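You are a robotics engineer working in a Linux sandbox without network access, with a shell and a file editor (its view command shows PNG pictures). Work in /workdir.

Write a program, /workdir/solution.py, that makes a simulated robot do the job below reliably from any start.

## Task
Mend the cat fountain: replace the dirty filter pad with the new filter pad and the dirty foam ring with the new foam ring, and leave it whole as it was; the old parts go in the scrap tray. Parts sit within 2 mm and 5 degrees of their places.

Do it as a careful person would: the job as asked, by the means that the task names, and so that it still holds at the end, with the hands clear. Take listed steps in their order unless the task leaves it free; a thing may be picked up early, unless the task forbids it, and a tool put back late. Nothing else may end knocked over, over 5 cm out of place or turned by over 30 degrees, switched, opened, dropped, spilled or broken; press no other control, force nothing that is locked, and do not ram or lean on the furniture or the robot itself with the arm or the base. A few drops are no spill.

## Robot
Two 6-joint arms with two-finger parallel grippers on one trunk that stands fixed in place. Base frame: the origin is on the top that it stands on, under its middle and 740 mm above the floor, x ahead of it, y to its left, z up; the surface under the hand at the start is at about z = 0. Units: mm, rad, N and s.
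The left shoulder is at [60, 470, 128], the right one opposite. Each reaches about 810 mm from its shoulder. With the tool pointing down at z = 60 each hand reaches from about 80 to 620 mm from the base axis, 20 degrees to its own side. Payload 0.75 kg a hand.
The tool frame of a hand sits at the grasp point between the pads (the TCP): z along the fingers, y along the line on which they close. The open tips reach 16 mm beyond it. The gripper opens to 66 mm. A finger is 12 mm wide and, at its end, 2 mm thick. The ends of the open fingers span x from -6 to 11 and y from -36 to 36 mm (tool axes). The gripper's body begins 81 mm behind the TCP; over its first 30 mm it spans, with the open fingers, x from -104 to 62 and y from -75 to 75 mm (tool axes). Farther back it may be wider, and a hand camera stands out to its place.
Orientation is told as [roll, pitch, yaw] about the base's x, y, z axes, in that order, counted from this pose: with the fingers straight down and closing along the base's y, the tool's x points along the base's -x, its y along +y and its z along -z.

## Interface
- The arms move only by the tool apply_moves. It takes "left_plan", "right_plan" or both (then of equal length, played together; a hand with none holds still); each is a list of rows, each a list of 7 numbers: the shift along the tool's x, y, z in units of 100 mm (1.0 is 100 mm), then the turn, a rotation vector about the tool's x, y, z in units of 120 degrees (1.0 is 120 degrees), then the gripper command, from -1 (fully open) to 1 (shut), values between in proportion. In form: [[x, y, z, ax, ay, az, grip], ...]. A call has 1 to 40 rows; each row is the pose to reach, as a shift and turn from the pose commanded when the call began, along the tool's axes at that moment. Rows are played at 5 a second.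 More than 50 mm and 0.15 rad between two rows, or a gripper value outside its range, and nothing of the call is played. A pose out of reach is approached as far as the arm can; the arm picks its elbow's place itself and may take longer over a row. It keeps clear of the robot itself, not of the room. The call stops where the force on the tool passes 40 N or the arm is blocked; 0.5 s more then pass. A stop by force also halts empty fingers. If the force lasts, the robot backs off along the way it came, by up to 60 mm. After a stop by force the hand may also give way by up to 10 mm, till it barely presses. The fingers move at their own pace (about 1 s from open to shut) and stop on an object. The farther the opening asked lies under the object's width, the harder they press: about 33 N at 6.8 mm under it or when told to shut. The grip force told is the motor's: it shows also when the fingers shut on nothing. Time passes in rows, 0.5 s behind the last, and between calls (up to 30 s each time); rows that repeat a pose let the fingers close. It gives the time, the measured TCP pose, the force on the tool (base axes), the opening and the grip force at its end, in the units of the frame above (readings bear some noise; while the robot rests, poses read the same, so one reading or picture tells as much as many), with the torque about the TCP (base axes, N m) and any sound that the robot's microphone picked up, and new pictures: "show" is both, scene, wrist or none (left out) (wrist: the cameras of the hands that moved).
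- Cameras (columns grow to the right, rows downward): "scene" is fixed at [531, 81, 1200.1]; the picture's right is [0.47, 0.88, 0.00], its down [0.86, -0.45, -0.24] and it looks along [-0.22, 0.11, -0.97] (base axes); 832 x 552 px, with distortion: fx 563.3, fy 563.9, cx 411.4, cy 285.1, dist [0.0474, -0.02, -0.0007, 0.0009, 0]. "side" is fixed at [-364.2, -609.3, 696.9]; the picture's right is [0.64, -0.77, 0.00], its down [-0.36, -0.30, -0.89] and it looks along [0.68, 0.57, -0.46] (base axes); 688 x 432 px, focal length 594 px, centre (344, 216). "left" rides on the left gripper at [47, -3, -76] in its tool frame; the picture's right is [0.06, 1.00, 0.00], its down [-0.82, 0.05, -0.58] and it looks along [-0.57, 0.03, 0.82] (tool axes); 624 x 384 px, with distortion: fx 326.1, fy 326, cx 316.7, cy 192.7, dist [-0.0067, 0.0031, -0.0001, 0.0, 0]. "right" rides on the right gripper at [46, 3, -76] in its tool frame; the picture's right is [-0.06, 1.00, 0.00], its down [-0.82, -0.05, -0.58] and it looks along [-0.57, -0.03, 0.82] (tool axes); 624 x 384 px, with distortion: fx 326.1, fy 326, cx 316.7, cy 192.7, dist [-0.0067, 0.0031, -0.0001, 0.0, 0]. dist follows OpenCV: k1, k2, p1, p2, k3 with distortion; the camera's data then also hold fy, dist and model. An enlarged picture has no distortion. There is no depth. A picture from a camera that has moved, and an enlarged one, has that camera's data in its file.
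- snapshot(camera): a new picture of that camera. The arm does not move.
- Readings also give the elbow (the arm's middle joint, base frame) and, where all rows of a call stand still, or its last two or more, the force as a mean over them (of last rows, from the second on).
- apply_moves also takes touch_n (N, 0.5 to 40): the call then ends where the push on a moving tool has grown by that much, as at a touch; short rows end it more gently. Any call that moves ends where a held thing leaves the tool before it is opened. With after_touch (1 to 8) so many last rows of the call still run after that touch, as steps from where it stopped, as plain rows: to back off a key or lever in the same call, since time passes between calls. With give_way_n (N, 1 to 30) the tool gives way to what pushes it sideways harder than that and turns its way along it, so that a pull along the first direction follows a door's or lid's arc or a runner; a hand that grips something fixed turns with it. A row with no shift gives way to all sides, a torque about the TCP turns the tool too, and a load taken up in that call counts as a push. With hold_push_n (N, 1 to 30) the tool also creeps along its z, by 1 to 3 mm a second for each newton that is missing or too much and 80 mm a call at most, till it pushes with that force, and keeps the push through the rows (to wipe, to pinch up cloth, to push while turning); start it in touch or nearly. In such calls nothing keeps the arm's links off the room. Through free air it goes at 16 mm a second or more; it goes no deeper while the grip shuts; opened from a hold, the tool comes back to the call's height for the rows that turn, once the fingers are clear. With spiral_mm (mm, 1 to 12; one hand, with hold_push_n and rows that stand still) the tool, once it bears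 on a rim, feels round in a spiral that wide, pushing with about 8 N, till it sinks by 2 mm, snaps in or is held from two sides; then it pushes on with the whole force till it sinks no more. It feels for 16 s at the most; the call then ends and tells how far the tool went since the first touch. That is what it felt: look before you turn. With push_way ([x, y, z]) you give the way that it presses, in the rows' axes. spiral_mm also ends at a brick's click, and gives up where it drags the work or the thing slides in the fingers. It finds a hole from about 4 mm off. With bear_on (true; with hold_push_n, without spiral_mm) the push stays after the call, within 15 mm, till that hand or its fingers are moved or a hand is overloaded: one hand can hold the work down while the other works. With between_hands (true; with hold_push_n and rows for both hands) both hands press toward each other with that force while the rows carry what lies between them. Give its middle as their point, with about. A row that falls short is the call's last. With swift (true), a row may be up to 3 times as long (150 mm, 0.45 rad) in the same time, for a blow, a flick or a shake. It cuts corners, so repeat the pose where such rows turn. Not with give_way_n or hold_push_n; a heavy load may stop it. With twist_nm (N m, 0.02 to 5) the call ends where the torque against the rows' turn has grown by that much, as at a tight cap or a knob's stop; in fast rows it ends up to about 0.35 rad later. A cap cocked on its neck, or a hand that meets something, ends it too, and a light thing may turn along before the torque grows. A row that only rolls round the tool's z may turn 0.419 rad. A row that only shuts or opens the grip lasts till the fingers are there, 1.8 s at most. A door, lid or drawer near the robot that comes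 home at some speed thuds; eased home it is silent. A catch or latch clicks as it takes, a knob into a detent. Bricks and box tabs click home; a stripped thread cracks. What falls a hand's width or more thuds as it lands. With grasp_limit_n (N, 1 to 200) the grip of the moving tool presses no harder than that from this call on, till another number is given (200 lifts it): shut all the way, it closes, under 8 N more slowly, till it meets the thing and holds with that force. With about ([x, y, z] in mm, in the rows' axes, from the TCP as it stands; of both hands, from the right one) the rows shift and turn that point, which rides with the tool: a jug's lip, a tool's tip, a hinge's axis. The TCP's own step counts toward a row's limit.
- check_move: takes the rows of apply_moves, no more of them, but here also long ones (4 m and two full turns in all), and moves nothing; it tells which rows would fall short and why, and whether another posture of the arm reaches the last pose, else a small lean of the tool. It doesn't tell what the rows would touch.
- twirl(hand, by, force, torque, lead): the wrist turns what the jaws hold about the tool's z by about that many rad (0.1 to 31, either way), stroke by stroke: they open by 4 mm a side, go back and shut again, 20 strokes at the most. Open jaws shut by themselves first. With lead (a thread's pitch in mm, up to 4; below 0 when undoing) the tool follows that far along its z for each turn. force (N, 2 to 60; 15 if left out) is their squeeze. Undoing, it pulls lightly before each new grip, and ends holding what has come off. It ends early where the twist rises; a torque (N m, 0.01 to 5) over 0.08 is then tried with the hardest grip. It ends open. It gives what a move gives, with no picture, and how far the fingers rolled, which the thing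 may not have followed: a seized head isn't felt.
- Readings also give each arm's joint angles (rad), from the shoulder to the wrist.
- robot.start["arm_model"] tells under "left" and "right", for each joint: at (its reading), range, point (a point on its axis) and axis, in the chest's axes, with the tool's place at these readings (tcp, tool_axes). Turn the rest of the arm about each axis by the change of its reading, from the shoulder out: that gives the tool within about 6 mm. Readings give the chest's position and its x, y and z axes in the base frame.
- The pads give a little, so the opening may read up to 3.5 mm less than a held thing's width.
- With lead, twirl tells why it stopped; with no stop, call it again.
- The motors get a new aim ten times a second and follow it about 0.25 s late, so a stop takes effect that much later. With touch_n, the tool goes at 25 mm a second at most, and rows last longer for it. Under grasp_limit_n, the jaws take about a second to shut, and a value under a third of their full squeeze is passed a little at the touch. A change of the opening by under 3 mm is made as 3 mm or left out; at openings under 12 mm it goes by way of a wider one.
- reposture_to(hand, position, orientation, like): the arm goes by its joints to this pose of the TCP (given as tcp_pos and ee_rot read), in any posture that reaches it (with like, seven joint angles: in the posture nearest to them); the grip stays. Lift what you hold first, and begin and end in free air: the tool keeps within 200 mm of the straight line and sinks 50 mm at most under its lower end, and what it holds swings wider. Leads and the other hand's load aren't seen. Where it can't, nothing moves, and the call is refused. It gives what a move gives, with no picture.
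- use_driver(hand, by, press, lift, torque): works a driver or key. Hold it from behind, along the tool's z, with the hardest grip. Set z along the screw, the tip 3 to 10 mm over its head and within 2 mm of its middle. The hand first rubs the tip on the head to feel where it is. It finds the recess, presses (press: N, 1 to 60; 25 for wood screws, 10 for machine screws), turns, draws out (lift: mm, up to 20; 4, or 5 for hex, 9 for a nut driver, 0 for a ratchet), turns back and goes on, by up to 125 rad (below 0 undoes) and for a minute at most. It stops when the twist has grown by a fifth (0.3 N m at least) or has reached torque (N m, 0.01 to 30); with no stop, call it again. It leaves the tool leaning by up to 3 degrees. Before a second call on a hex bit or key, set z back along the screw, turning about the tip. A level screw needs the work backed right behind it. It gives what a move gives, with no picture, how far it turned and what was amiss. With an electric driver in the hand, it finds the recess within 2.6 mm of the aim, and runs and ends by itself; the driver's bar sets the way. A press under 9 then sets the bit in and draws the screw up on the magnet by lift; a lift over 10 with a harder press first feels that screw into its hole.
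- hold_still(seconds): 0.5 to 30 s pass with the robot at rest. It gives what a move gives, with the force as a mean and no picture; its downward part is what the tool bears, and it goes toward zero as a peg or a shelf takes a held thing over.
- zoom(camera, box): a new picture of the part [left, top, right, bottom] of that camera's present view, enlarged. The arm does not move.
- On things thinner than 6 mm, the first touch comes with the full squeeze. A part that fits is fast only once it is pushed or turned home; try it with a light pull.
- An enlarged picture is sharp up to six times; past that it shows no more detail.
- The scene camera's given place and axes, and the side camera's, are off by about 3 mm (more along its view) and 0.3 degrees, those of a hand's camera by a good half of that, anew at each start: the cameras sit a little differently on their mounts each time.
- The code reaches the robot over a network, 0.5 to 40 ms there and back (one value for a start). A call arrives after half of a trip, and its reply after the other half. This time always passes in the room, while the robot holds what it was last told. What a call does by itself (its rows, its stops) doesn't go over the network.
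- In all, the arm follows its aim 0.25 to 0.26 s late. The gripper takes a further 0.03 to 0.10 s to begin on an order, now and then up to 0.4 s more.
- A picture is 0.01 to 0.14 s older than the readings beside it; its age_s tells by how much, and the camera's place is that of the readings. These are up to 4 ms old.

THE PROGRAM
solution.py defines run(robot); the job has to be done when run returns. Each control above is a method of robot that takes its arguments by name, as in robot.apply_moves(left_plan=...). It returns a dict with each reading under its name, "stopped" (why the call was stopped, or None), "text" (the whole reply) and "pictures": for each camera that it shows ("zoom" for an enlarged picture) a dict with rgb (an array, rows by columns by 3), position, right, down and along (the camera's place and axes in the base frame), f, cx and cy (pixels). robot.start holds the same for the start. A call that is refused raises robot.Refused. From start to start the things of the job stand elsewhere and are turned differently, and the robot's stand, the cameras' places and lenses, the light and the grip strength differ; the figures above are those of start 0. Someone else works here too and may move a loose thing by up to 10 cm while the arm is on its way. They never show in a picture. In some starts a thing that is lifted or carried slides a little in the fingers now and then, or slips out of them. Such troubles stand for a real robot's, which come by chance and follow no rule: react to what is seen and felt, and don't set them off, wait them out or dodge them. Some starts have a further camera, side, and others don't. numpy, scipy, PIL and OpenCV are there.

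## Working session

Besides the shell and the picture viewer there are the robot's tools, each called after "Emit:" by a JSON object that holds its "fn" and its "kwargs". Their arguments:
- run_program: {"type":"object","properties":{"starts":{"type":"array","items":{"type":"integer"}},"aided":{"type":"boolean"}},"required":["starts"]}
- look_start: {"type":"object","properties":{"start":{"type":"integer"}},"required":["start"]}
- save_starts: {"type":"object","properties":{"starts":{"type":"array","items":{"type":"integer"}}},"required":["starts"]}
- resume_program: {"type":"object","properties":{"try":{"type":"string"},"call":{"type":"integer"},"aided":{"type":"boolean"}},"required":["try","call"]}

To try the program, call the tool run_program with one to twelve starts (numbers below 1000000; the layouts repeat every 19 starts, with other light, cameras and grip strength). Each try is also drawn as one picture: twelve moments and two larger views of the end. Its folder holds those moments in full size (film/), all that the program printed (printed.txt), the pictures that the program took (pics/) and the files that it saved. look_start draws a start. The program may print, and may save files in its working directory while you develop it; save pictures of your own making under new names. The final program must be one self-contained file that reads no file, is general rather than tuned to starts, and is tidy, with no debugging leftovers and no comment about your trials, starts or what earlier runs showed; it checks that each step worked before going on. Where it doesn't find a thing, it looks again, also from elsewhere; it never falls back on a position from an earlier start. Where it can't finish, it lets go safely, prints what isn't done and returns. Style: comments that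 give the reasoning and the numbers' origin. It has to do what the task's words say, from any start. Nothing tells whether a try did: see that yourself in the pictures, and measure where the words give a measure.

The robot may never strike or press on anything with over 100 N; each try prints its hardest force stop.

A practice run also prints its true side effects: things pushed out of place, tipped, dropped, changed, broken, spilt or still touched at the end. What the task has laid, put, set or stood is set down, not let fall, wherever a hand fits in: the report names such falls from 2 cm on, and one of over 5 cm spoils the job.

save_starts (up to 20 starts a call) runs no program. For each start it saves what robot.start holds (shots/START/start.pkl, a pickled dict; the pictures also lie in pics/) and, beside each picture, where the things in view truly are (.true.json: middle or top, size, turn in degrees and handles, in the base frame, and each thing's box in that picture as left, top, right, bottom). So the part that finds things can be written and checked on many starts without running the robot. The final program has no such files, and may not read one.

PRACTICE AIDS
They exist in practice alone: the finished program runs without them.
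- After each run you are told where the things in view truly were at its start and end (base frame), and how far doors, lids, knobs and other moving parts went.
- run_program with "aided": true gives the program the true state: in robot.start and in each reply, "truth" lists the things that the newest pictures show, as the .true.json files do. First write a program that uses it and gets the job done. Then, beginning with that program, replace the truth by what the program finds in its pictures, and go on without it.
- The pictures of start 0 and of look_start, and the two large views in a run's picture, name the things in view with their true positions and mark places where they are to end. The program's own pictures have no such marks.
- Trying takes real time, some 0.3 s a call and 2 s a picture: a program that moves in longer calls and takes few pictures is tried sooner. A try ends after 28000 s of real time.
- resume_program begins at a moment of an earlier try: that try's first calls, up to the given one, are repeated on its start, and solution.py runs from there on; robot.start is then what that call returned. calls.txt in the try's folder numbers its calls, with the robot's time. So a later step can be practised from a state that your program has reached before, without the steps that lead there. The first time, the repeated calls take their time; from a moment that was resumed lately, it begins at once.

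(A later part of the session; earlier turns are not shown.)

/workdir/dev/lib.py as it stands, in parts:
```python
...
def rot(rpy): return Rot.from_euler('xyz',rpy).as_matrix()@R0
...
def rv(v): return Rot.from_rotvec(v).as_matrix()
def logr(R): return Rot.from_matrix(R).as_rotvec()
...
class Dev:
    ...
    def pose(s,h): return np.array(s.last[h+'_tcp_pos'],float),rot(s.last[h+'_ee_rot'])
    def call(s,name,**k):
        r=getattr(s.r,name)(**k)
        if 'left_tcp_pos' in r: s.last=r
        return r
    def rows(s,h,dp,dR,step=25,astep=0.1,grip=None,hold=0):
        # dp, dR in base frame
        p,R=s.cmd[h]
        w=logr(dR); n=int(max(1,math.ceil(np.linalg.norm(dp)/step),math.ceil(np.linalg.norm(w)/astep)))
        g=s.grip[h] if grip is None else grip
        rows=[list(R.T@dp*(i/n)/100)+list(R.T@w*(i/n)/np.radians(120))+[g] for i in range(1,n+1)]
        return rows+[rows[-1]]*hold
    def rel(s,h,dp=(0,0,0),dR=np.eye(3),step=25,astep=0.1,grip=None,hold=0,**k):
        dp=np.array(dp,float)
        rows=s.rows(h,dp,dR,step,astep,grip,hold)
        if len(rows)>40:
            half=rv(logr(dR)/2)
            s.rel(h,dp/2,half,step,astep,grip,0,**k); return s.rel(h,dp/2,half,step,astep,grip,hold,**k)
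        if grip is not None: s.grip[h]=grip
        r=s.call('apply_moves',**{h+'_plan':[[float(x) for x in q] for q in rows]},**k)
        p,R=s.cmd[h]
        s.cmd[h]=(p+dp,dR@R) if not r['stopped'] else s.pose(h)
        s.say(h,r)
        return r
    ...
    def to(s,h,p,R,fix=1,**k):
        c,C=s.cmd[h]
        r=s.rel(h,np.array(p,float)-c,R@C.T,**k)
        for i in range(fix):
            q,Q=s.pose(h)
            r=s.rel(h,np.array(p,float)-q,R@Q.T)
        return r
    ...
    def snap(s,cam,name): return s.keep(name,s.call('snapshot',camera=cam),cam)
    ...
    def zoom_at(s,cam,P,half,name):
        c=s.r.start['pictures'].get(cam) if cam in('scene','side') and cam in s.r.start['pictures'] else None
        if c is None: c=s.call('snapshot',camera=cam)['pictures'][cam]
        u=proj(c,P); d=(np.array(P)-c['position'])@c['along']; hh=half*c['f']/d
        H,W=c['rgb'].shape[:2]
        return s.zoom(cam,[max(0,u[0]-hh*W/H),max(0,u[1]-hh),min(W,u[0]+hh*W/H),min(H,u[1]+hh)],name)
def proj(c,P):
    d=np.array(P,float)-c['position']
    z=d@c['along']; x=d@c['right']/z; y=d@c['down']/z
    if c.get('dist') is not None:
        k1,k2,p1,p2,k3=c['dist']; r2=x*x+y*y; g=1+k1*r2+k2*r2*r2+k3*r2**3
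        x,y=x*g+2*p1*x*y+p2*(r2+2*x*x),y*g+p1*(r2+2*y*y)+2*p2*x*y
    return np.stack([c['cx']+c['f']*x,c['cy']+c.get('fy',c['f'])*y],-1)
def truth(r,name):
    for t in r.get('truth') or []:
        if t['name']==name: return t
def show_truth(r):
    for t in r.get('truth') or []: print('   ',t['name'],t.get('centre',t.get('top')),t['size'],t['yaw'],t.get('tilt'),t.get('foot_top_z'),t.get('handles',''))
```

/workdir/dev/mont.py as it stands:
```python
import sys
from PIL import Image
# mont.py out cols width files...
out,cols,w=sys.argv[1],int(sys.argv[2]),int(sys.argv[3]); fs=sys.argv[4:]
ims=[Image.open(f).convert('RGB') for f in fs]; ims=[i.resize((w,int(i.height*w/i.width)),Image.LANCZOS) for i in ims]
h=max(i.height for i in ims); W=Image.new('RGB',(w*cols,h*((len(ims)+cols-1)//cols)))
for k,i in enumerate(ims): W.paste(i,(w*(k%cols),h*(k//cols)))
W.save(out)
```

View /tmp/a.png

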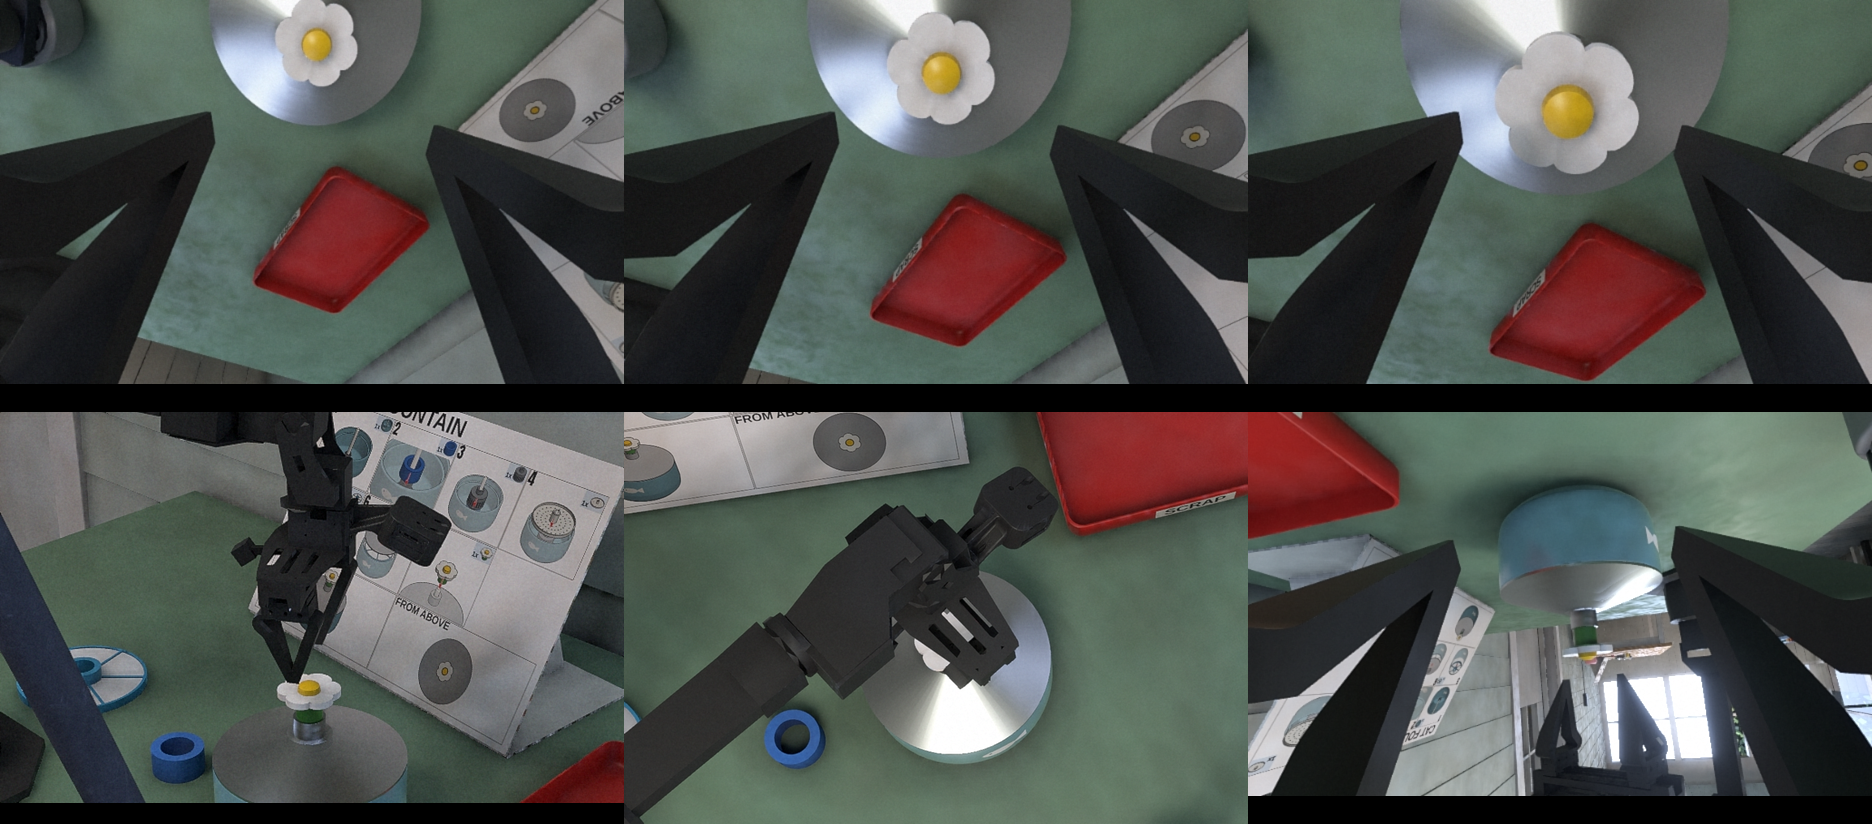

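```bash
cd /workdir; cat > dev/vis.py <<'E'
from scipy import ndimage as ndi
def frame_of(axis):
    a=axis/np.linalg.norm(axis); u=np.cross([0,1.,0],a); u/=np.linalg.norm(u); return u,np.cross(a,u),a
def circle_pts(o,axis,r,z,th):
    u,v,a=frame_of(axis); return o+z*a+r*(np.cos(th)[:,None]*u+np.sin(th)[:,None]*v)
def fit_circles(c,circles,o,axis,free=(0,1,2,3,4),ranges=(20,12,6,4,3,2,2),n=120,dbg=None,mask=None):
    img=cv2.GaussianBlur(c['rgb'].astype(np.float32),(0,0),0.8); H,W=img.shape[:2]
    th=np.arange(n)*2*np.pi/n; x=np.array([*o,axis[0]/axis[2],axis[1]/axis[2]],float)
    def pts(x,dth=0): return np.concatenate([proj(c,circle_pts(x[:3],np.array([x[3],x[4],1]),r,z,th+dth)) for r,z in circles])
    for rg in ranges:
        P=pts(x); T=pts(x,1e-3)-P; T/=np.linalg.norm(T,axis=1)[:,None]; N=np.stack([T[:,1],-T[:,0]],1)
        s=np.arange(-rg-1,rg+1.01,0.5); Q=P[:,None]+s[None,:,None]*N[:,None]
        prof=cv2.remap(img,Q[...,0].astype(np.float32),Q[...,1].astype(np.float32),cv2.INTER_LINEAR)
        ok=(Q[...,0].min(1)>1)&(Q[...,0].max(1)<W-2)&(Q[...,1].min(1)>1)&(Q[...,1].max(1)<H-2)
        if mask is not None: ok&=cv2.remap(mask.astype(np.float32),Q[...,0].astype(np.float32),Q[...,1].astype(np.float32),cv2.INTER_LINEAR).max(1)<0.5
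        g=np.linalg.norm(prof[:,2:]-prof[:,:-2],axis=2); k=g[:,1:-1].argmax(1)+1; i=np.arange(len(P))
        a,b,cc=g[i,k-1],g[i,k],g[i,k+1]; off=s[k+1]+0.5*np.clip(0.5*(a-cc)/(a-2*b+cc-1e-6),-1,1)
        ok&=(b>5)&(b>=a)&(b>=cc); E=P+off[:,None]*N
        for it in range(4):
            P=pts(x); res=((E-P)*N).sum(1); J=np.stack([((pts(x+np.eye(5)[j]*1e-4)-P)*N).sum(1)/1e-4 for j in free],1)
            sc=max(0.6,rg/3); w=ok/(1+(res/sc)**2)**2
            x[list(free)]+=np.linalg.solve((J.T*w)@J+1e-6*np.eye(len(free)),(J.T*w)@res)
    good=ok&(abs(res)<1)
    if dbg:
        v=c['rgb'].copy()
        for p,q in zip(pts(x),good):
            if abs(p).max()<5000: cv2.circle(v,(int(round(p[0])),int(round(p[1]))),1,(0,255,0) if q else (255,0,0),-1)
        Image.fromarray(v).save(dbg)
    return x,good.reshape(len(circles),n).sum(1),np.sqrt(np.mean(res[good]**2))
E
cat > /tmp/t.py <<'E'
exec(open('/workdir/dev/lib.py').read()); exec(open('/workdir/dev/vis.py').read())
for n in['l300','l240','l190']:
    c=pickle.load(open(f'/workdir/runs/003_start1/{n}.pkl','rb'))
    m=c['rgb'].max(2)<55
    o=np.array([246,139,0.])
    x,g,e=fit_circles(c,[(85,75),(10,151)],o,np.array([0,0,1.]),dbg=f'/tmp/{n}.png',mask=m,ranges=(25,20,12,6,4,3,2,2))
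    print(n,x[:3],np.degrees(x[3:]),g,e, x[:3]+150*np.array([x[3],x[4],1]))
E
python3 /tmp/t.py; python3 dev/mont.py /tmp/a.png 3 624 /tmp/l300.png /tmp/l240.png /tmp/l190.png
```

```text
l300 [246.32 132.    -4.42] [-0.63  2.83] [ 31 120] 0.29813095300021586 [244.67 139.42 145.58]
l240 [243.74 138.68   8.79] [-0.01  1.1 ] [64 42] 0.2508321899650795 [243.71 141.56 158.79]
l190 [247.4  133.99   1.34] [-0.64  2.68] [29 87] 0.37814851511305647 [245.73 141.   151.34]
```

View /tmp/a.png

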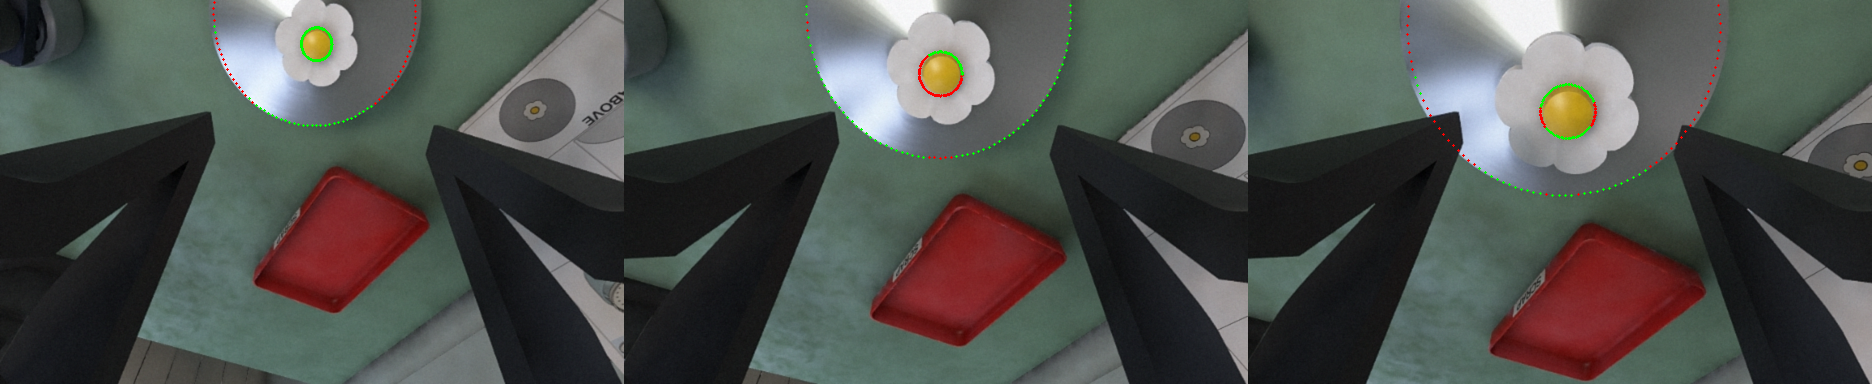

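```bash
cd /workdir; cat > dev/kin.py <<'E'
def Rx(a): return rv([a,0,0])
def Ry(a): return rv([0,a,0])
def Rz(a): return rv([0,0,a])
SH={'left':np.array([60,470,128.]),'right':np.array([60,-470,128.])}
U=np.array([59.55,0,300.]); FA=300.; WT=199.7
RT=np.array([[0,0,1.],[0,1,0],[-1,0,0]])  # tool axes at zero
def fk(h,q):
    A=Rz(q[0])@Ry(q[1]); B=A@Ry(q[2]); C=B@Rx(q[3])@Ry(q[4])@Rx(q[5])
    return SH[h]+A@U+B@[FA,0,0]+C@[WT,0,0], C@RT
def jac(h,q):
    p,R=fk(h,q); J=np.zeros((6,6))
    for j in range(6):
        a,A=fk(h,q+np.eye(6)[j]*1e-5); J[:3,j]=(a-p)/1e-5; J[3:,j]=logr(A@R.T)/1e-5
    return J
def qread(h,r):
    q=np.array(r[h+'_joint angles'])[[0,1,3,4,5,6]]; q[2]-=np.pi/2
    if h=='left': q[[0,3,5]]*=-1
    return q
def ik(h,p,R,q):
    q=q.copy()
    for i in range(20):
        a,A=fk(h,q); e=np.r_[p-a,logr(R@A.T)]
        if abs(e).max()<1e-6: break
        d=np.linalg.solve(jac(h,q),e); q+=d*min(1,0.5/abs(d).max())
    return q
E
cat > /tmp/t.py <<'E'
for f in('lib','kin'): exec(open(f'/workdir/dev/{f}.py').read())
np.set_printoptions(precision=3)
rs=[pickle.load(open(f'/workdir/runs/003_start1/{n}.pkl','rb'))['read'] for n in['l300','l240','l190','r1']]
for r in rs:
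  for h in('left','right'):
    q=qread(h,r); p=np.array(r[h+'_tcp_pos']); R=rot(r[h+'_ee_rot'])
    print(h,q,ik(h,p,R,q)-q)
E
python3 /tmp/t.py
```

```text
left [-1.063  0.106 -0.379  0.002  1.84   0.003] [ 0.     0.001  0.     0.    -0.    -0.   ]
right [ 0.002 -0.335  0.012 -0.002  1.902 -0.003] [-0.001 -0.001  0.001 -0.    -0.001 -0.002]
left [-1.061  0.065 -0.115  0.002  1.616 -0.002] [ 0.    -0.    -0.001  0.     0.     0.   ]
right [ 0.002 -0.335  0.012 -0.002  1.902 -0.003] [-0.001 -0.    -0.    -0.     0.001 -0.001]
left [-1.059  0.073  0.04  -0.     1.459 -0.   ] [-0.001  0.     0.001 -0.    -0.003 -0.003]
right [ 0.003 -0.335  0.012 -0.002  1.904 -0.003] [-0.002 -0.    -0.    -0.    -0.001 -0.001]
left [-1.059  0.075  0.042 -0.002  1.457 -0.   ] [ 0.    -0.     0.    -0.    -0.001 -0.001]
right [ 1.033 -0.209  0.693  0.63   0.452 -0.871] [ 0.    -0.001 -0.     0.002  0.001 -0.001]
```

```bash
cd /workdir; cat > dev/e2.py <<'E'
def run(robot):
    d=Dev(robot); h='left'
    F=np.array(truth(robot.start,'steel dome')['centre']); F[2]=0
    d.zoom_at('scene',F+[0,0,110],95,'scene_f')
    d.zoom_at('side',F+[0,0,80],95,'side_f')
    d.zoom_at('side',F+[0,0,130],45,'side_f2')
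    for n in('foam ring','filter pad'):
        P=truth(robot.start,n)['centre']; d.zoom_at('side',P,60,'side_'+n[:4]); d.zoom_at('scene',P,80,'scene_'+n[:4])
    yaw=math.atan2(F[1]-470,F[0]-60)
    R=rot([0,0,yaw])
    d.to('right',F+[-30,-190,130],rot([0,-0.85,math.pi/2*0.9]),fix=1)
    d.snap('right','r1'); d.zoom_at('right',F+[0,0,125],35,'r1z'); d.zoom_at('right',F+[0,0,70],90,'r1y')
    d.to('left',F+[-15,27,260],R,fix=1)
    q0=ik(h,*d.cmd[h],qread(h,d.last)); rec=[]
    def go(q,n=3):
        p,R=fk(h,q); c,C=d.cmd[h]; r=d.rel(h,p-c,R@C.T,hold=n,step=5,astep=0.02)
        qq=ik(h,*d.pose(h),q); F6=np.r_[np.array(r[h+'_force'])/1000,r[h+'_ft_torque']]
        print('   e',np.degrees(q-qq),'tau',jac(h,qq).T@F6)
    for j in range(6):
        print('joint',j)
        for k,a in enumerate((3,0,-3,0)):
            go(q0+np.eye(6)[j]*np.radians(a))
            if a==0: d.snap(h,f'j{j}_{k}')
    print('small')
    for j in (0,1,2,4):
        print('joint',j)
        for a in np.arange(1,13)*0.15: go(q0+np.eye(6)[j]*np.radians(-a),0)
        go(q0)
E
cat dev/lib.py dev/kin.py dev/e2.py > solution.py
```

```text
(no output)
```

Emit:
{"fn": "run_program", "kwargs": {"starts": [1], "aided": true}}

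```text
start 1: the program crashed; ended at 81 s after 83 calls; force stops 0; side effects: none; picture: runs/004_start1/film.png
truly, at the start (base frame, mm): cat fountain bowl middle [246.0, 139.0, 69.0], turned -74.0 degrees; foam ring middle [229.0, 302.0, 13.0], turned -84.0 degrees; filter pad middle [264.0, 505.0, 11.0], turned 73.0 degrees; steel dome middle [246.0, 139.0, 98.0], turned -74.0 degrees; flower spout middle [246.0, 139.0, 139.0], turned -74.0 degrees; scrap tray top [440.0, -120.0, 4.0], turned -90.0 degrees; leaflet middle [576.0, 281.0, 133.0], turned -96.0 degrees
truly, at the end (base frame, mm): cat fountain bowl middle [246.0, 139.0, 69.0], turned -74.0 degrees; foam ring middle [229.0, 302.0, 13.0], turned -84.0 degrees; filter pad middle [264.0, 505.0, 11.0], turned 73.0 degrees; steel dome middle [246.0, 139.0, 98.0], turned -74.0 degrees; flower spout middle [246.0, 139.0, 139.0], turned -74.0 degrees; scrap tray top [440.0, -120.0, 4.0], turned -90.0 degrees; scrap tray middle [440.0, -120.0, 15.0], turned -90.0 degrees; leaflet middle [576.0, 281.0, 133.0], turned -96.0 degrees
 F[ 1.2 -2.4 -4.6] w66.1 gf0.0  
   e [ 0.17 -1.75  0.16 -0.29 -0.17  0.18] tau [-0.03  1.71  0.66 -0.05 -0.8  -0.01]
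t76.1 left p[231.5 163.3 264.9] rot[ -0.11  -1.2  -60.91] cmd-[-1.44  2.98  6.9 ] [-1.11 -0.3  -0.04] F[ 5.9 -9.9  5.3] w66.1 gf0.1  
   e [ 0.2  -1.22  0.11 -0.29  0.    0.2 ] tau [ 0.1  -0.01 -3.22  0.05 -2.04  0.01]
t77.8 left p[232.2 162.3 260.9] rot[ -0.11  -0.52 -60.91] cmd-[-0.   0.2 -0.1] [-0.14  0.25 -0.04] F[-2.8  5.7 -2.3] w66.1 gf0.0  
   e [ 0.18 -0.04  0.06 -0.29 -0.03  0.19] tau [ 0.16 -0.12  1.67  0.07  1.18 -0.04]
joint 2
t78.5 left p[232.3 162.1 260.6] rot[ -0.11  -0.52 -60.91] cmd-[0.12 0.02 0.99] [-0.27  0.17 -0.04] F[-4.7  7.8 -5.9] w66.1 gf0.0  
   e [ 0.18 -0.07 -0.1  -0.29  0.03  0.19] tau [-0.09  0.59  3.03 -0.08  1.55 -0.01]
t79.3 left p[232.7 161.3 261.3] rot[ -0.11  -0.52 -60.91] cmd-[-0.07  0.44  1.07] [-0.4   0.1  -0.04] F[-4.9  8.8 -7.1] w66.1 gf0.1  
   e [ 0.19 -0.26  0.1  -0.29 -0.14  0.19] tau [ 0.02  0.98  3.63  0.03  1.83 -0.01]
t80.0 left p[234.5 158.5 264.1] rot[ -0.11  -0.97 -60.91] cmd-[-1.65  2.86 -0.94] [-0.13  0.25 -0.04] F[-4.7  7.7 -5.1] w66.1 gf0.0  
   e [ 0.15 -0.66  0.96 -0.29 -0.29  0.16] tau [-0.14  0.6   3.03 -0.08  1.83  0.02]
t80.7 left p[252.9 126.4 272.4] rot[  0.11  -3.61 -60.91] cmd-[-19.84  34.58  -8.45] [ 1.93  1.66 -0.06] F[-4.2  9.2 -6.5] w66.1 gf0.0  
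   e [ 0.22 -6.43  9.49 -0.51 -0.56  0.21] tau [0.29 0.87 3.27 0.07 1.85 0.03]
Traceback (most recent call last):
  File "solution.py", line 123, in run
    for a in np.arange(1,13)*0.15: go(q0+np.eye(6)[j]*np.radians(-a),0)
                                   ~~^^^^^^^^^^^^^^^^^^^^^^^^^^^^^^^^^^
  File "solution.py", line 112, in go
    p,R=fk(h,q); c,C=d.cmd[h]; r=d.rel(h,p-c,R@C.T,hold=n,step=5,astep=0.02)
                                 ~~~~~^^^^^^^^^^^^^^^^^^^^^^^^^^^^^^^^^^^^^^
  File "solution.py", line 33, in rel
    r=s.call('apply_moves',**{h+'_plan':[[float(x) for x in q] for q in rows]},**k)
  File "solution.py", line 16, in call
    r=getattr(s.r,name)(**k)
Refused: -29.99014814409109 is not a number from -15 to 15
```

```bash
cd /workdir/runs/004_start1; head -112 printed.txt | tail -108 | cut -c1-150 | paste - - | cut -c1-240 | sed -e 's/ left//' -e 's/w66.. gf0..//' | head -50
```

```text
joint 0	t12.9 p[245.3 173.3 260.5] rot[ -0.11  -0.23 -58.27] cmd-[ 2.76 -1.37  0.3 ] [-0.39  0.09  0.33] F[-4.9  6.6 -4.8]   
   e [ 0.42  0.32 -0.43 -0.29 -0.18  0.07] tau [-0.25  0.75  2.98 -0.22  1.8   0.02]	t14.8 p[232.3 164.6 260.2] rot[ -0.11  -0.23 -60.79] cmd-[-0.1 -2.1  0.6] [-0.39  0.11 -0.15] F[-3.   6.3 -4. ]   
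   e [-0.02  0.16 -0.3  -0.29 -0.14  0.1 ] tau [0.12 0.38 2.27 0.12 1.29 0.05]	t16.9 p[215.7 155.3 260.6] rot[ -0.11  -0.29 -63.83] cmd-[ 0.17 -1.39  0.2 ] [-0.33  0.15 -0.11] F[-2.6  7.4 -4.6]   
   e [ 0.09  0.11 -0.16 -0.29 -0.17  0.17] tau [0.27 0.54 2.65 0.14 1.51 0.06]	t18.9 p[230.6 163.3 260.8] rot[ -0.11  -0.29 -61.08] cmd-[ 1.6 -0.8  0. ] [-0.34  0.14  0.13] F[-4.3  5.3 -3.1]   
   e [ 0.33  0.13 -0.15 -0.29 -0.21  0.16] tau [-0.41  0.13  2.   -0.28  1.28 -0.  ]	joint 1
t20.9 p[234.6 157.7 243.6] rot[ -0.11   2.41 -61.02] cmd-[ 0.78 -0.83 -1.43] [-0.08  0.3   0.09] F[-4.2  6.6 -3.7]   	   e [ 0.21  0.25 -0.03 -0.3  -0.14  0.1 ] tau [-0.16  0.26  2.34 -0.1   1.36  0.  ]
t22.9 p[233.3 159.9 251.4] rot[ -0.11   1.09 -61.02] cmd-[-1.1  2.6  9.4] [-1.54 -0.53  0.08] F[ 3.3 -5.4 -1.6]   	   e [ 0.22 -1.46 -0.07 -0.29 -0.07  0.11] tau [ 0.09  1.34 -0.65  0.03 -1.27  0.  ]
t25.0 p[230.  165.9 270.1] rot[ -0.06  -1.89 -61.02] cmd-[-1.46  3.07  8.96] [-1.58 -0.51  0.06] F[ 3.4 -7.3  2. ]   	   e [ 0.23 -1.5   0.03 -0.34 -0.15  0.12] tau [-0.22  0.58 -1.76 -0.18 -1.48  0.01]
t26.9 p[231.3 163.6 263.5] rot[ -0.11  -0.92 -60.96] cmd-[ 0.9 -1.1 -2.7] [0.21 0.44 0.02] F[-1.   1.5  1.5]   	   e [ 0.2   0.48 -0.05 -0.29 -0.03  0.15] tau [-0.05 -0.63 -0.01 -0.03  0.49 -0.  ]
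joint 2	t29.0 p[227.1 170.7 247.7] rot[ -0.11   2.06 -61.02] cmd-[ 0.56 -0.16 -2.38] [0.22 0.47 0.09] F[-1.4  1.7  2. ]   
   e [ 0.24  0.33  0.07 -0.3   0.01  0.13] tau [-0.13 -1.05 -0.29 -0.08  0.34  0.  ]	t30.9 p[231.4 163.2 260.5] rot[ -0.11  -0.4  -61.02] cmd-[ 0.8 -0.7  0.3] [-0.24  0.19  0.08] F[-5.1  8.4 -6. ]   
   e [ 0.22  0.12 -0.2  -0.29 -0.04  0.11] tau [-0.14  0.53  3.18 -0.08  1.69  0.02]	t33.0 p[234.9 156.4 275. ] rot[ -0.06  -3.09 -60.96] cmd-[ 1.44 -1.22  1.74] [-0.53  0.07  0.  ] F[-4.1  5.8 -5.9]   
   e [ 0.29  0.11 -0.45 -0.34 -0.08  0.24] tau [-0.24  0.97  2.8  -0.18  1.37 -0.03]	t34.9 p[232.  161.9 262.7] rot[ -0.11  -0.8  -60.96] cmd-[ 0.2  0.6 -1.9] [0.11 0.39 0.02] F[ 0.8 -2.   3.9]   
   e [ 0.24  0.07  0.28 -0.29 -0.06  0.19] tau [-0.07 -0.99 -1.43 -0.03 -0.34 -0.03]	joint 3
t36.8 p[240.5 167.1 262.7] rot[  2.69  -0.69 -60.68] cmd-[ 0.75  0.54 -1.7 ] [0.11 0.18 0.02] F[-2.6  2.9 -0.7]   	   e [ 0.21  0.07  0.24 -0.11 -0.13  0.17] tau [-0.24 -0.43  0.68 -0.25  0.6  -0.03]
t38.5 p[232.5 162.6 262.2] rot[  0.    -0.69 -60.96] cmd-[-0.3 -0.1 -1.4] [-0.04  0.43  0.02] F[ 0.1 -1.5  3.3]   	   e [ 0.18  0.08  0.18 -0.4  -0.08  0.12] tau [-0.27 -0.9  -1.13 -0.04 -0.19  0.04]
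t40.4 p[223.7 157.6 262.2] rot[ -2.86  -0.57 -61.19] cmd-[-0.57 -0.19 -1.06] [-0.23  0.47 -0.04] F[-0.4 -1.   1.1]   	   e [ 0.2  -0.02  0.25 -0.52 -0.18  0.19] tau [-0.29 -0.39 -0.53 -0.1  -0.23  0.01]
t42.2 p[232.2 162.5 261.3] rot[ -0.06  -0.52 -61.02] cmd-[-0.   0.  -0.5] [-0.17  0.3   0.08] F[-0.1  0.6  1. ]   	   e [ 0.19 -0.01  0.11 -0.34 -0.1   0.08] tau [ 0.04 -0.41 -0.18  0.    0.13  0.03]
joint 4	t44.1 p[227.6 170.7 261.5] rot[ -0.11   2.18 -61.02] cmd-[-0.54  0.9  -0.52] [0.12 0.41 0.07] F[0.3 0.4 0.6]   
   e [ 0.17 -0.01  0.12 -0.3   0.2   0.07] tau [ 0.17 -0.49 -0.39  0.13 -0.21 -0.01]	t45.8 p[231.3 163.3 261.4] rot[ -0.06  -0.17 -61.02] cmd-[ 0.9 -0.8 -0.6] [-0.47  0.13  0.08] F[-1.7  2.  -0.5]   
   e [ 0.26 -0.02  0.15 -0.35 -0.46  0.15] tau [-0.17  0.13  0.88 -0.18  0.81 -0.01]	t47.7 p[236.8 153.7 261.5] rot[ -0.11  -3.38 -61.02] cmd-[ 0.54 -0.3  -0.33] [-0.25  0.16  0.08] F[ 0.4 -1.3  2.4]   
   e [ 0.2   0.    0.07 -0.27 -0.2   0.09] tau [-0.11 -0.45 -0.72 -0.13 -0.05  0.01]	t49.4 p[232.2 162.2 260.8] rot[ -0.11  -0.57 -60.96] cmd-[-0.   0.3  0. ] [-0.09  0.28  0.02] F[-2.5  2.8 -2.2]   
   e [ 0.19 -0.01  0.01 -0.29  0.06  0.14] tau [-0.31  0.01  1.   -0.14  0.46  0.02]	joint 5
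t51.3 p[232.2 162.2 260.7] rot[ -0.11  -0.63 -63.77] cmd-[-0.   0.3  0.1] [-0.03  0.27 -0.17] F[-0.3  1.5 -0.3]   	   e [ 0.17  0.02 -0.05 -0.26  0.13  0.31] tau [ 0.21 -0.03  0.39  0.14  0.35 -0.04]
t53.0 p[232.1 162.2 260.6] rot[ -0.11  -0.52 -61.08] cmd-[0.1 0.3 0.2] [-0.14  0.25  0.13] F[-0.9  1.1  0.4]   	   e [ 0.2  -0.04  0.01 -0.29  0.03  0.04] tau [-0.12 -0.3   0.14 -0.05  0.3   0.03]
t54.9 p[232.1 162.2 260.4] rot[ -0.17  -0.52 -57.93] cmd-[0.1 0.3 0.4] [-0.12  0.23 -0.02] F[-0.2 -0.5  1.8]   	   e [ 0.18 -0.03 -0.04 -0.26  0.08  0.17] tau [-0.18 -0.5  -0.51 -0.1   0.01  0.03]
t56.6 p[232.1 162.2 260.3] rot[ -0.11  -0.52 -60.79] cmd-[0.1 0.3 0.5] [-0.14  0.25 -0.15] F[-1.   0.8  0.7]   	   e [ 0.2  -0.03 -0.06 -0.29  0.09  0.32] tau [-0.15 -0.36  0.04 -0.08  0.28 -0.02]
small	joint 0
t57.5 p[232.1 162.2 260.3] rot[ -0.11  -0.52 -60.79] cmd-[-0.71 -0.15  0.5 ] [-0.14  0.25 -0.3 ] F[ 0.8 -0.5  1.4]   	   e [ 0.05 -0.03 -0.06 -0.29  0.09  0.32] tau [ 0.19 -0.28 -0.45  0.11 -0.06 -0.03]
t58.2 p[231.8 161.9 260.4] rot[ -0.11  -0.52 -60.91] cmd-[-1.21 -0.3   0.4 ] [-0.14  0.25 -0.34] F[-0.4  1.2  0.5]   	   e [-0.03 -0.06 -0.01 -0.29  0.07  0.27] tau [ 0.14 -0.3   0.1   0.05  0.28 -0.06]
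t59.0 p[230.6 161.4 260.3] rot[ -0.11  -0.52 -61.08] cmd-[-0.82 -0.24  0.5 ] [-0.14  0.25 -0.32] F[ 1.  -1.4  1.8]   	   e [ 0.03 -0.03 -0.07 -0.29  0.09  0.31] tau [ 0.07 -0.33 -0.75  0.06 -0.26  0.  ]
t59.7 p[229.3 160.6 260.5] rot[ -0.11  -0.52 -61.31] cmd-[-0.33  0.11  0.3 ] [-0.14  0.25 -0.24] F[ 0.7  0.7 -0.7]   	   e [ 0.12 -0.04 -0.01 -0.29  0.05  0.33] tau [ 0.38  0.03  0.07  0.17 -0.13 -0.04]
t60.4 p[228.8 160.3 260.5] rot[ -0.11  -0.52 -61.42] cmd-[-0.64 -0.03  0.3 ] [-0.14  0.25 -0.27] F[-0.6  3.4 -2.5]   	   e [ 0.07 -0.05  0.   -0.29  0.05  0.31] tau [ 0.45  0.24  1.1   0.23  0.45 -0.06]
t61.1 p[228.3 160.  260.2] rot[ -0.11  -0.52 -61.48] cmd-[-0.95 -0.17  0.6 ] [-0.14  0.25 -0.36] F[-2.   4.7 -2.7]   	   e [ 0.01 -0.05 -0.06 -0.29  0.11  0.35] tau [ 0.22  0.07  1.46  0.11  0.81 -0.05]
t61.9 p[227.6 159.5 260.4] rot[ -0.11  -0.52 -61.71] cmd-[-1.06 -0.1   0.4 ] [-0.14  0.25 -0.29] F[-0.8  4.7 -2.2]   	   e [ 0.   -0.07  0.01 -0.29  0.06  0.26] tau [ 0.57 -0.02  1.23  0.29  0.71 -0.03]
t62.6 p[226.9 159.4 260.3] rot[ -0.11  -0.52 -61.82] cmd-[-1.18 -0.44  0.5 ] [-0.14  0.25 -0.32] F[-2.1  3.9 -3.1]   	   e [-0.04 -0.02 -0.07 -0.29  0.09  0.25] tau [ 0.03  0.32  1.49 -0.02  0.7  -0.03]
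t63.3 p[225.9 158.7 260.4] rot[ -0.11  -0.52 -61.99] cmd-[-0.99 -0.17  0.4 ] [-0.13  0.25 -0.3 ] F[-0.3  2.4 -1.4]   	   e [ 0.01 -0.05 -0.01 -0.29  0.07  0.28] tau [ 0.31  0.03  0.64  0.13  0.29 -0.01]
t64.0 p[224.7 158.1 260.4] rot[ -0.11  -0.52 -62.22] cmd-[-0.61 -0.    0.4 ] [-0.13  0.25 -0.22] F[ 0.3  1.8 -0.6]   	   e [ 0.07 -0.05 -0.02 -0.29  0.07  0.26] tau [ 0.42 -0.15  0.26  0.22  0.13 -0.03]
t64.8 p[223.9 157.7 260.3] rot[ -0.06  -0.4  -62.4 ] cmd-[-0.63 -0.03  0.5 ] [-0.26  0.25 -0.2 ] F[ 0.4 -1.3  1.9]   	   e [ 0.1  -0.12  0.04 -0.35 -0.04  0.27] tau [-0.1  -0.4  -0.71 -0.05 -0.18  0.01]
t65.5 p[223.8 157.7 260.3] rot[ -0.06  -0.4  -62.4 ] cmd-[-1.34 -0.46  0.5 ] [-0.26  0.25 -0.35] F[ 1.1  1.  -0.6]   	   e [-0.03 -0.11  0.03 -0.35 -0.04  0.28] tau [ 0.51  0.01  0.09  0.3  -0.08  0.  ]
t67.2 p[231.5 161.7 260.4] rot[ -0.11  -0.4  -60.96] cmd-[0.7 0.8 0.4] [-0.24  0.19  0.02] F[-0.9  0.3 -0.7]   	   e [ 0.33 -0.14  0.09 -0.29 -0.06  0.28] tau [-0.24 -0.03  0.15 -0.11 -0.04  0.01]
joint 1	t68.0 p[231.5 161.8 260.4] rot[ -0.11  -0.4  -60.96] cmd-[0.53 1.   1.32] [-0.37  0.12  0.02] F[-0.2  0.8  0.4]   
   e [ 0.32 -0.27  0.07 -0.29 -0.06  0.27] tau [ 0.05 -0.42 -0.16  0.07 -0.02  0.03]	t68.7 p[231.7 162.2 260.4] rot[ -0.11  -0.29 -61.02] cmd-[0.16 0.91 2.24] [-0.6  -0.01  0.08] F[-1.2 -0.1 -1.2]   
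   e [ 0.26 -0.45  0.1  -0.29 -0.18  0.15] tau [-0.4   0.1   0.19 -0.23 -0.15  0.01]	t69.4 p[231.8 162.1 260.4] rot[ -0.11  -0.4  -61.02] cmd-[-0.12  1.32  3.16] [-0.63 -0.03  0.08] F[ 0.6 -3.4  2.9]   
   e [ 0.25 -0.55  0.04 -0.29 -0.06  0.14] tau [-0.39 -0.3  -1.13 -0.26 -0.36 -0.01]	t70.2 p[232.  162.4 260.2] rot[ -0.11  -0.4  -60.91] cmd-[-0.49  1.33  4.28] [-0.76 -0.1  -0.04] F[ 0.7 -2.9  0.8]   
   e [ 0.2  -0.66 -0.04 -0.29 -0.01  0.21] tau [-0.29  0.14 -0.68 -0.16 -0.53  0.01]	t70.9 p[232.  162.4 260.3] rot[ -0.11  -0.4  -60.91] cmd-[-0.67  1.64  5.1 ] [-0.89 -0.18 -0.04] F[ 0.8 -0.2 -2.5]   
   e [ 0.2  -0.82 -0.02 -0.29 -0.03  0.21] tau [ 0.21  0.78  0.48  0.1  -0.28  0.  ]	t71.6 p[231.8 162.8 260.4] rot[ -0.11  -0.29 -60.91] cmd-[-0.65  1.55  5.92] [-1.12 -0.31 -0.04] F[-0.3  0.1 -3.7]   
   e [ 0.2  -0.96 -0.01 -0.29 -0.16  0.2 ] tau [-0.04  0.99  0.87 -0.03 -0.23 -0.03]	t72.3 p[232.  162.4 260.5] rot[ -0.11  -0.4  -60.91] cmd-[-1.03  2.27  6.74] [-1.15 -0.33 -0.04] F[ 3.8 -7.6  2.9]   
   e [ 0.2  -1.12  0.03 -0.29 -0.07  0.21] tau [-0.15  0.35 -2.05 -0.11 -1.45  0.01]	t73.1 p[232.  162.5 260.6] rot[ -0.11  -0.4  -60.91] cmd-[-1.21  2.49  7.55] [-1.28 -0.4  -0.04] F[ 2.7 -7.5  3.6]   
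   e [ 0.19 -1.25  0.03 -0.29 -0.09  0.2 ] tau [-0.46  0.05 -2.13 -0.32 -1.3  -0.  ]	t73.8 p[232.  162.5 260.6] rot[ -0.11  -0.4  -60.91] cmd-[-1.39  2.81  8.47] [-1.41 -0.47 -0.04] F[ 2.8 -4.8 -0.1]   
```

```bash
cd /workdir/runs/004_start1; python3 ../../dev/mont.py /tmp/a.png 3 624 r1.png r1z.png r1y.png side_f2.png side_foam.png side_filt.png; cat > /tmp/t.py <<'E'
for f in('lib','kin','vis'): exec(open(f'/workdir/dev/{f}.py').read())
for j in range(6):
  for k in(1,3):
    c=pickle.load(open(f'j{j}_{k}.pkl','rb'))
    m=c['rgb'].max(2)<55
    x,g,e=fit_circles(c,[(85,76),(10.3,151)],np.array([246,133,0.]),np.array([0,0.04,1.]),mask=m,ranges=(15,12,6,4,3,2,2,2))
    print(j,k,x[:3],np.degrees(x[3:]),g,round(e,2), x[:3]+150*np.array([x[3],x[4],1]))
E
python3 /tmp/t.py
```

```text
0 1 [244.24 138.53   7.52] [-0.56  1.51] [72 65] 0.39 [242.76 142.48 157.52]
0 3 [244.44 138.62   6.96] [-0.57  1.46] [73 67] 0.41 [242.95 142.45 156.96]
1 1 [244.63 138.78   7.33] [-0.6   1.41] [69 57] 0.34 [243.07 142.47 157.33]
1 3 [244.24 138.43   7.06] [-0.51  1.43] [73 66] 0.35 [242.9  142.17 157.06]
2 1 [244.48 138.57   7.3 ] [-0.6   1.52] [70 59] 0.34 [242.9  142.55 157.3 ]
2 3 [244.18 138.65   7.09] [-0.59  1.47] [68 60] 0.32 [242.63 142.51 157.09]
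3 1 [244.27 138.44   7.14] [-0.56  1.47] [70 63] 0.37 [242.81 142.3  157.14]
3 3 [244.28 138.35   7.18] [-0.58  1.43] [73 63] 0.36 [242.76 142.09 157.18]
4 1 [244.46 138.77   7.21] [-0.69  1.49] [72 63] 0.37 [242.65 142.68 157.21]
4 3 [244.25 138.63   7.24] [-0.57  1.42] [75 62] 0.36 [242.76 142.35 157.24]
5 1 [244.41 138.58   7.  ] [-0.56  1.43] [75 64] 0.4 [242.94 142.32 157.  ]
5 3 [244.23 138.44   7.08] [-0.62  1.46] [70 64] 0.37 [242.61 142.25 157.08]
```

View /tmp/a.png

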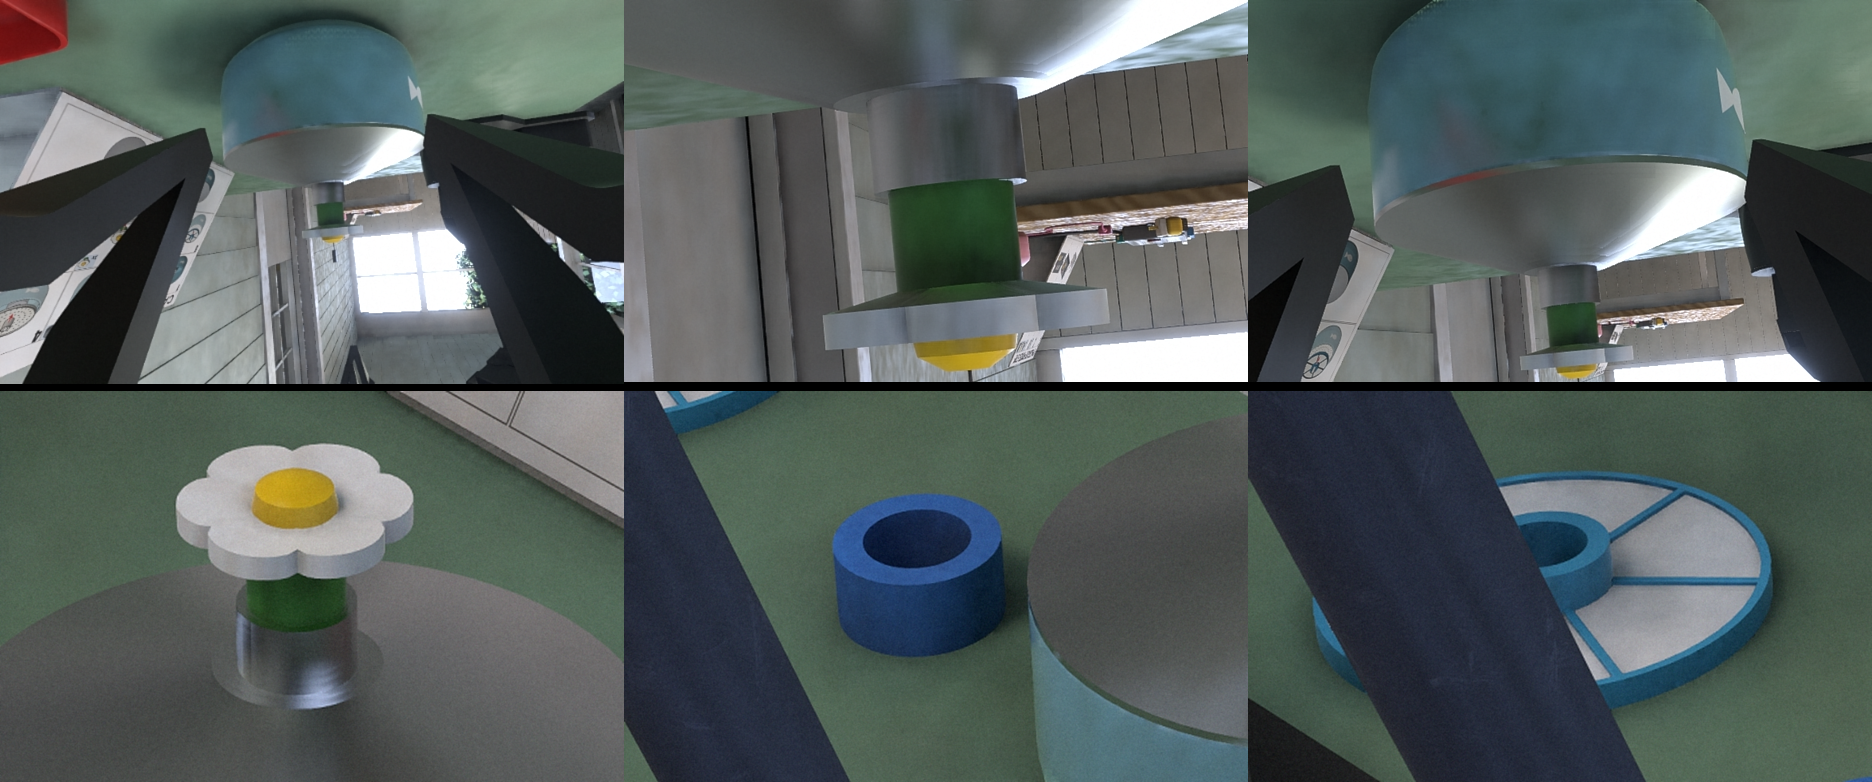

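```bash
cd /workdir; cat > dev/mov.py <<'E'
def ortho(R): return Rot.from_matrix(R).as_matrix()
class Mv(Dev):
    BAND=np.radians([0.15,0.9,0.3,0.1,0.22,0.12])
    def __init__(s,robot):
        Dev.__init__(s,robot); s.b={h:np.zeros(6) for h in SH}; s.b['left'][1]=s.b['right'][1]=np.radians(-0.5)
    def q(s,h): return ik(h,*s.pose(h),qread(h,s.last))
    def send(s,h,qs,grips=None,**k):
        p,R=s.cmd[h]; rows=[]
        for i,q in enumerate(qs):
            a,A=fk(h,q); rows.append([float(x) for x in [*(R.T@(a-p)/100),*(logr(R.T@A)/np.radians(120)),s.grip[h] if grips is None else grips[i]]])
        r=s.call('apply_moves',**{h+'_plan':rows},**k)
        s.cmd[h]=(a,A) if not r['stopped'] else s.pose(h)
        return r
    def line(s,h,p,R,step=20,astep=0.08,quiet=False,**k):
        p=np.array(p,float); p0,Ra=s.pose(h); q=s.q(h); w=logr(R@Ra.T)
        n=int(max(1,math.ceil(np.linalg.norm(p-p0)/step),math.ceil(np.linalg.norm(w)/astep)))
        if n>36:
            s.line(h,(p+p0)/2,rv(w/2)@Ra,step,astep,quiet,**k); return s.line(h,p,R,step,astep,quiet,**k)
        ts=list(np.arange(1,n+1)/n)
        if n>1: ts=ts[:-1]+[1-0.4/n,1-0.12/n,1]
        qs=[];sg=np.zeros(6); prev=q.copy(); anchor=q.copy()
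        for t in ts:
            q=ik(h,p0+(p-p0)*t,rv(w*t)@Ra,q)
            d=q-anchor; mv=abs(d)>np.radians([0.03,0.12,0.05,0.05,0.05,0.05]); sg[mv]=np.sign(d[mv]); anchor[mv]=q[mv]
            same=sg*d>0; anchor[same]=q[same]
            qs.append(q+s.b[h]+sg*s.BAND)
        r=s.send(h,qs,**k)
        now=s.q(h); e=q-now
        moved=(sg!=0)&~bool(r['stopped'])
        s.b[h][moved]+=np.clip(0.7*e[moved],-0.5*s.BAND[moved]-0.001,0.5*s.BAND[moved]+0.001)
        if not quiet:
            a,A=s.pose(h); print(f"t{r['time']:.1f} {h} p{a} err{p-a} {np.degrees(logr(R@A.T))} qe{np.degrees(e)} sg{sg.astype(int)} b{np.degrees(s.b[h])} F{np.array(r[h+'_force'])} w{r[h+'_width']} {r['stopped'] or ''} {r.get('sound','')}")
        return r
    def go(s,h,p,R,tol=0.6,tries=3,**k):
        r=s.line(h,p,R,**k)
        for i in range(tries):
            a,A=s.pose(h); e=p-a
            if np.linalg.norm(e[:2])<tol and abs(e[2])<2*tol: break
            r=s.line(h,p,R)
        return r
    def jaw(s,h,w,n=1,**k):
        s.grip[h]=float(np.clip(1-2*w/66,-1,1))
        r=s.call('apply_moves',**{h+'_plan':[[0,0,0,0,0,0,s.grip[h]]]*n},**k)
        print('jaw',w,'->',r[h+'_width'],r[h+'_gripper_force'],s.pose(h)[0],r[h+'_force'],r['stopped'])
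        return r
E
sed -i 's/s.cmd\[h\]=(p+dp,dR@R)/s.cmd[h]=(p+dp,Rot.from_matrix(dR@R).as_matrix())/' dev/lib.py
cat > dev/e3.py <<'E'
def run(robot):
    d=Mv(robot); h='left'
    F=np.array([246,139,0.])
    R=rot(np.radians([0,0,-74]))
    Rc=rv(np.radians([-1.5,-0.6,0]))@R
    d.go('right',F+[-30,-200,150],rot([0,-0.75,math.pi/2*0.9]),tries=0)
    A=np.array([242.8,142.3,0])
    d.go(h,A+[0,0,230],Rc); d.snap(h,'a')
    d.go(h,A+[0,0,180],Rc); d.snap(h,'b')
    d.go(h,A+[0,0,155],Rc); d.snap(h,'c')
    d.zoom_at('right',F+[0,0,170],90,'rc'); d.zoom_at('side',F+[0,0,170],90,'sc')
    d.jaw(h,0,grasp_limit_n=15); d.snap(h,'d'); d.zoom_at('right',F+[0,0,170],90,'rd')
    for z in (160,165,170,180,200):
        d.line(h,A+[0,0,z],Rc,step=3)
    r=d.call('snapshot',camera='side'); show_truth(r)
    d.snap(h,'e'); d.zoom_at('right',F+[0,0,150],60,'re'); d.zoom_at('side',F+[0,0,150],60,'se')
E
cat dev/lib.py dev/kin.py dev/mov.py dev/e3.py > solution.py
```

```text
(no output)
```

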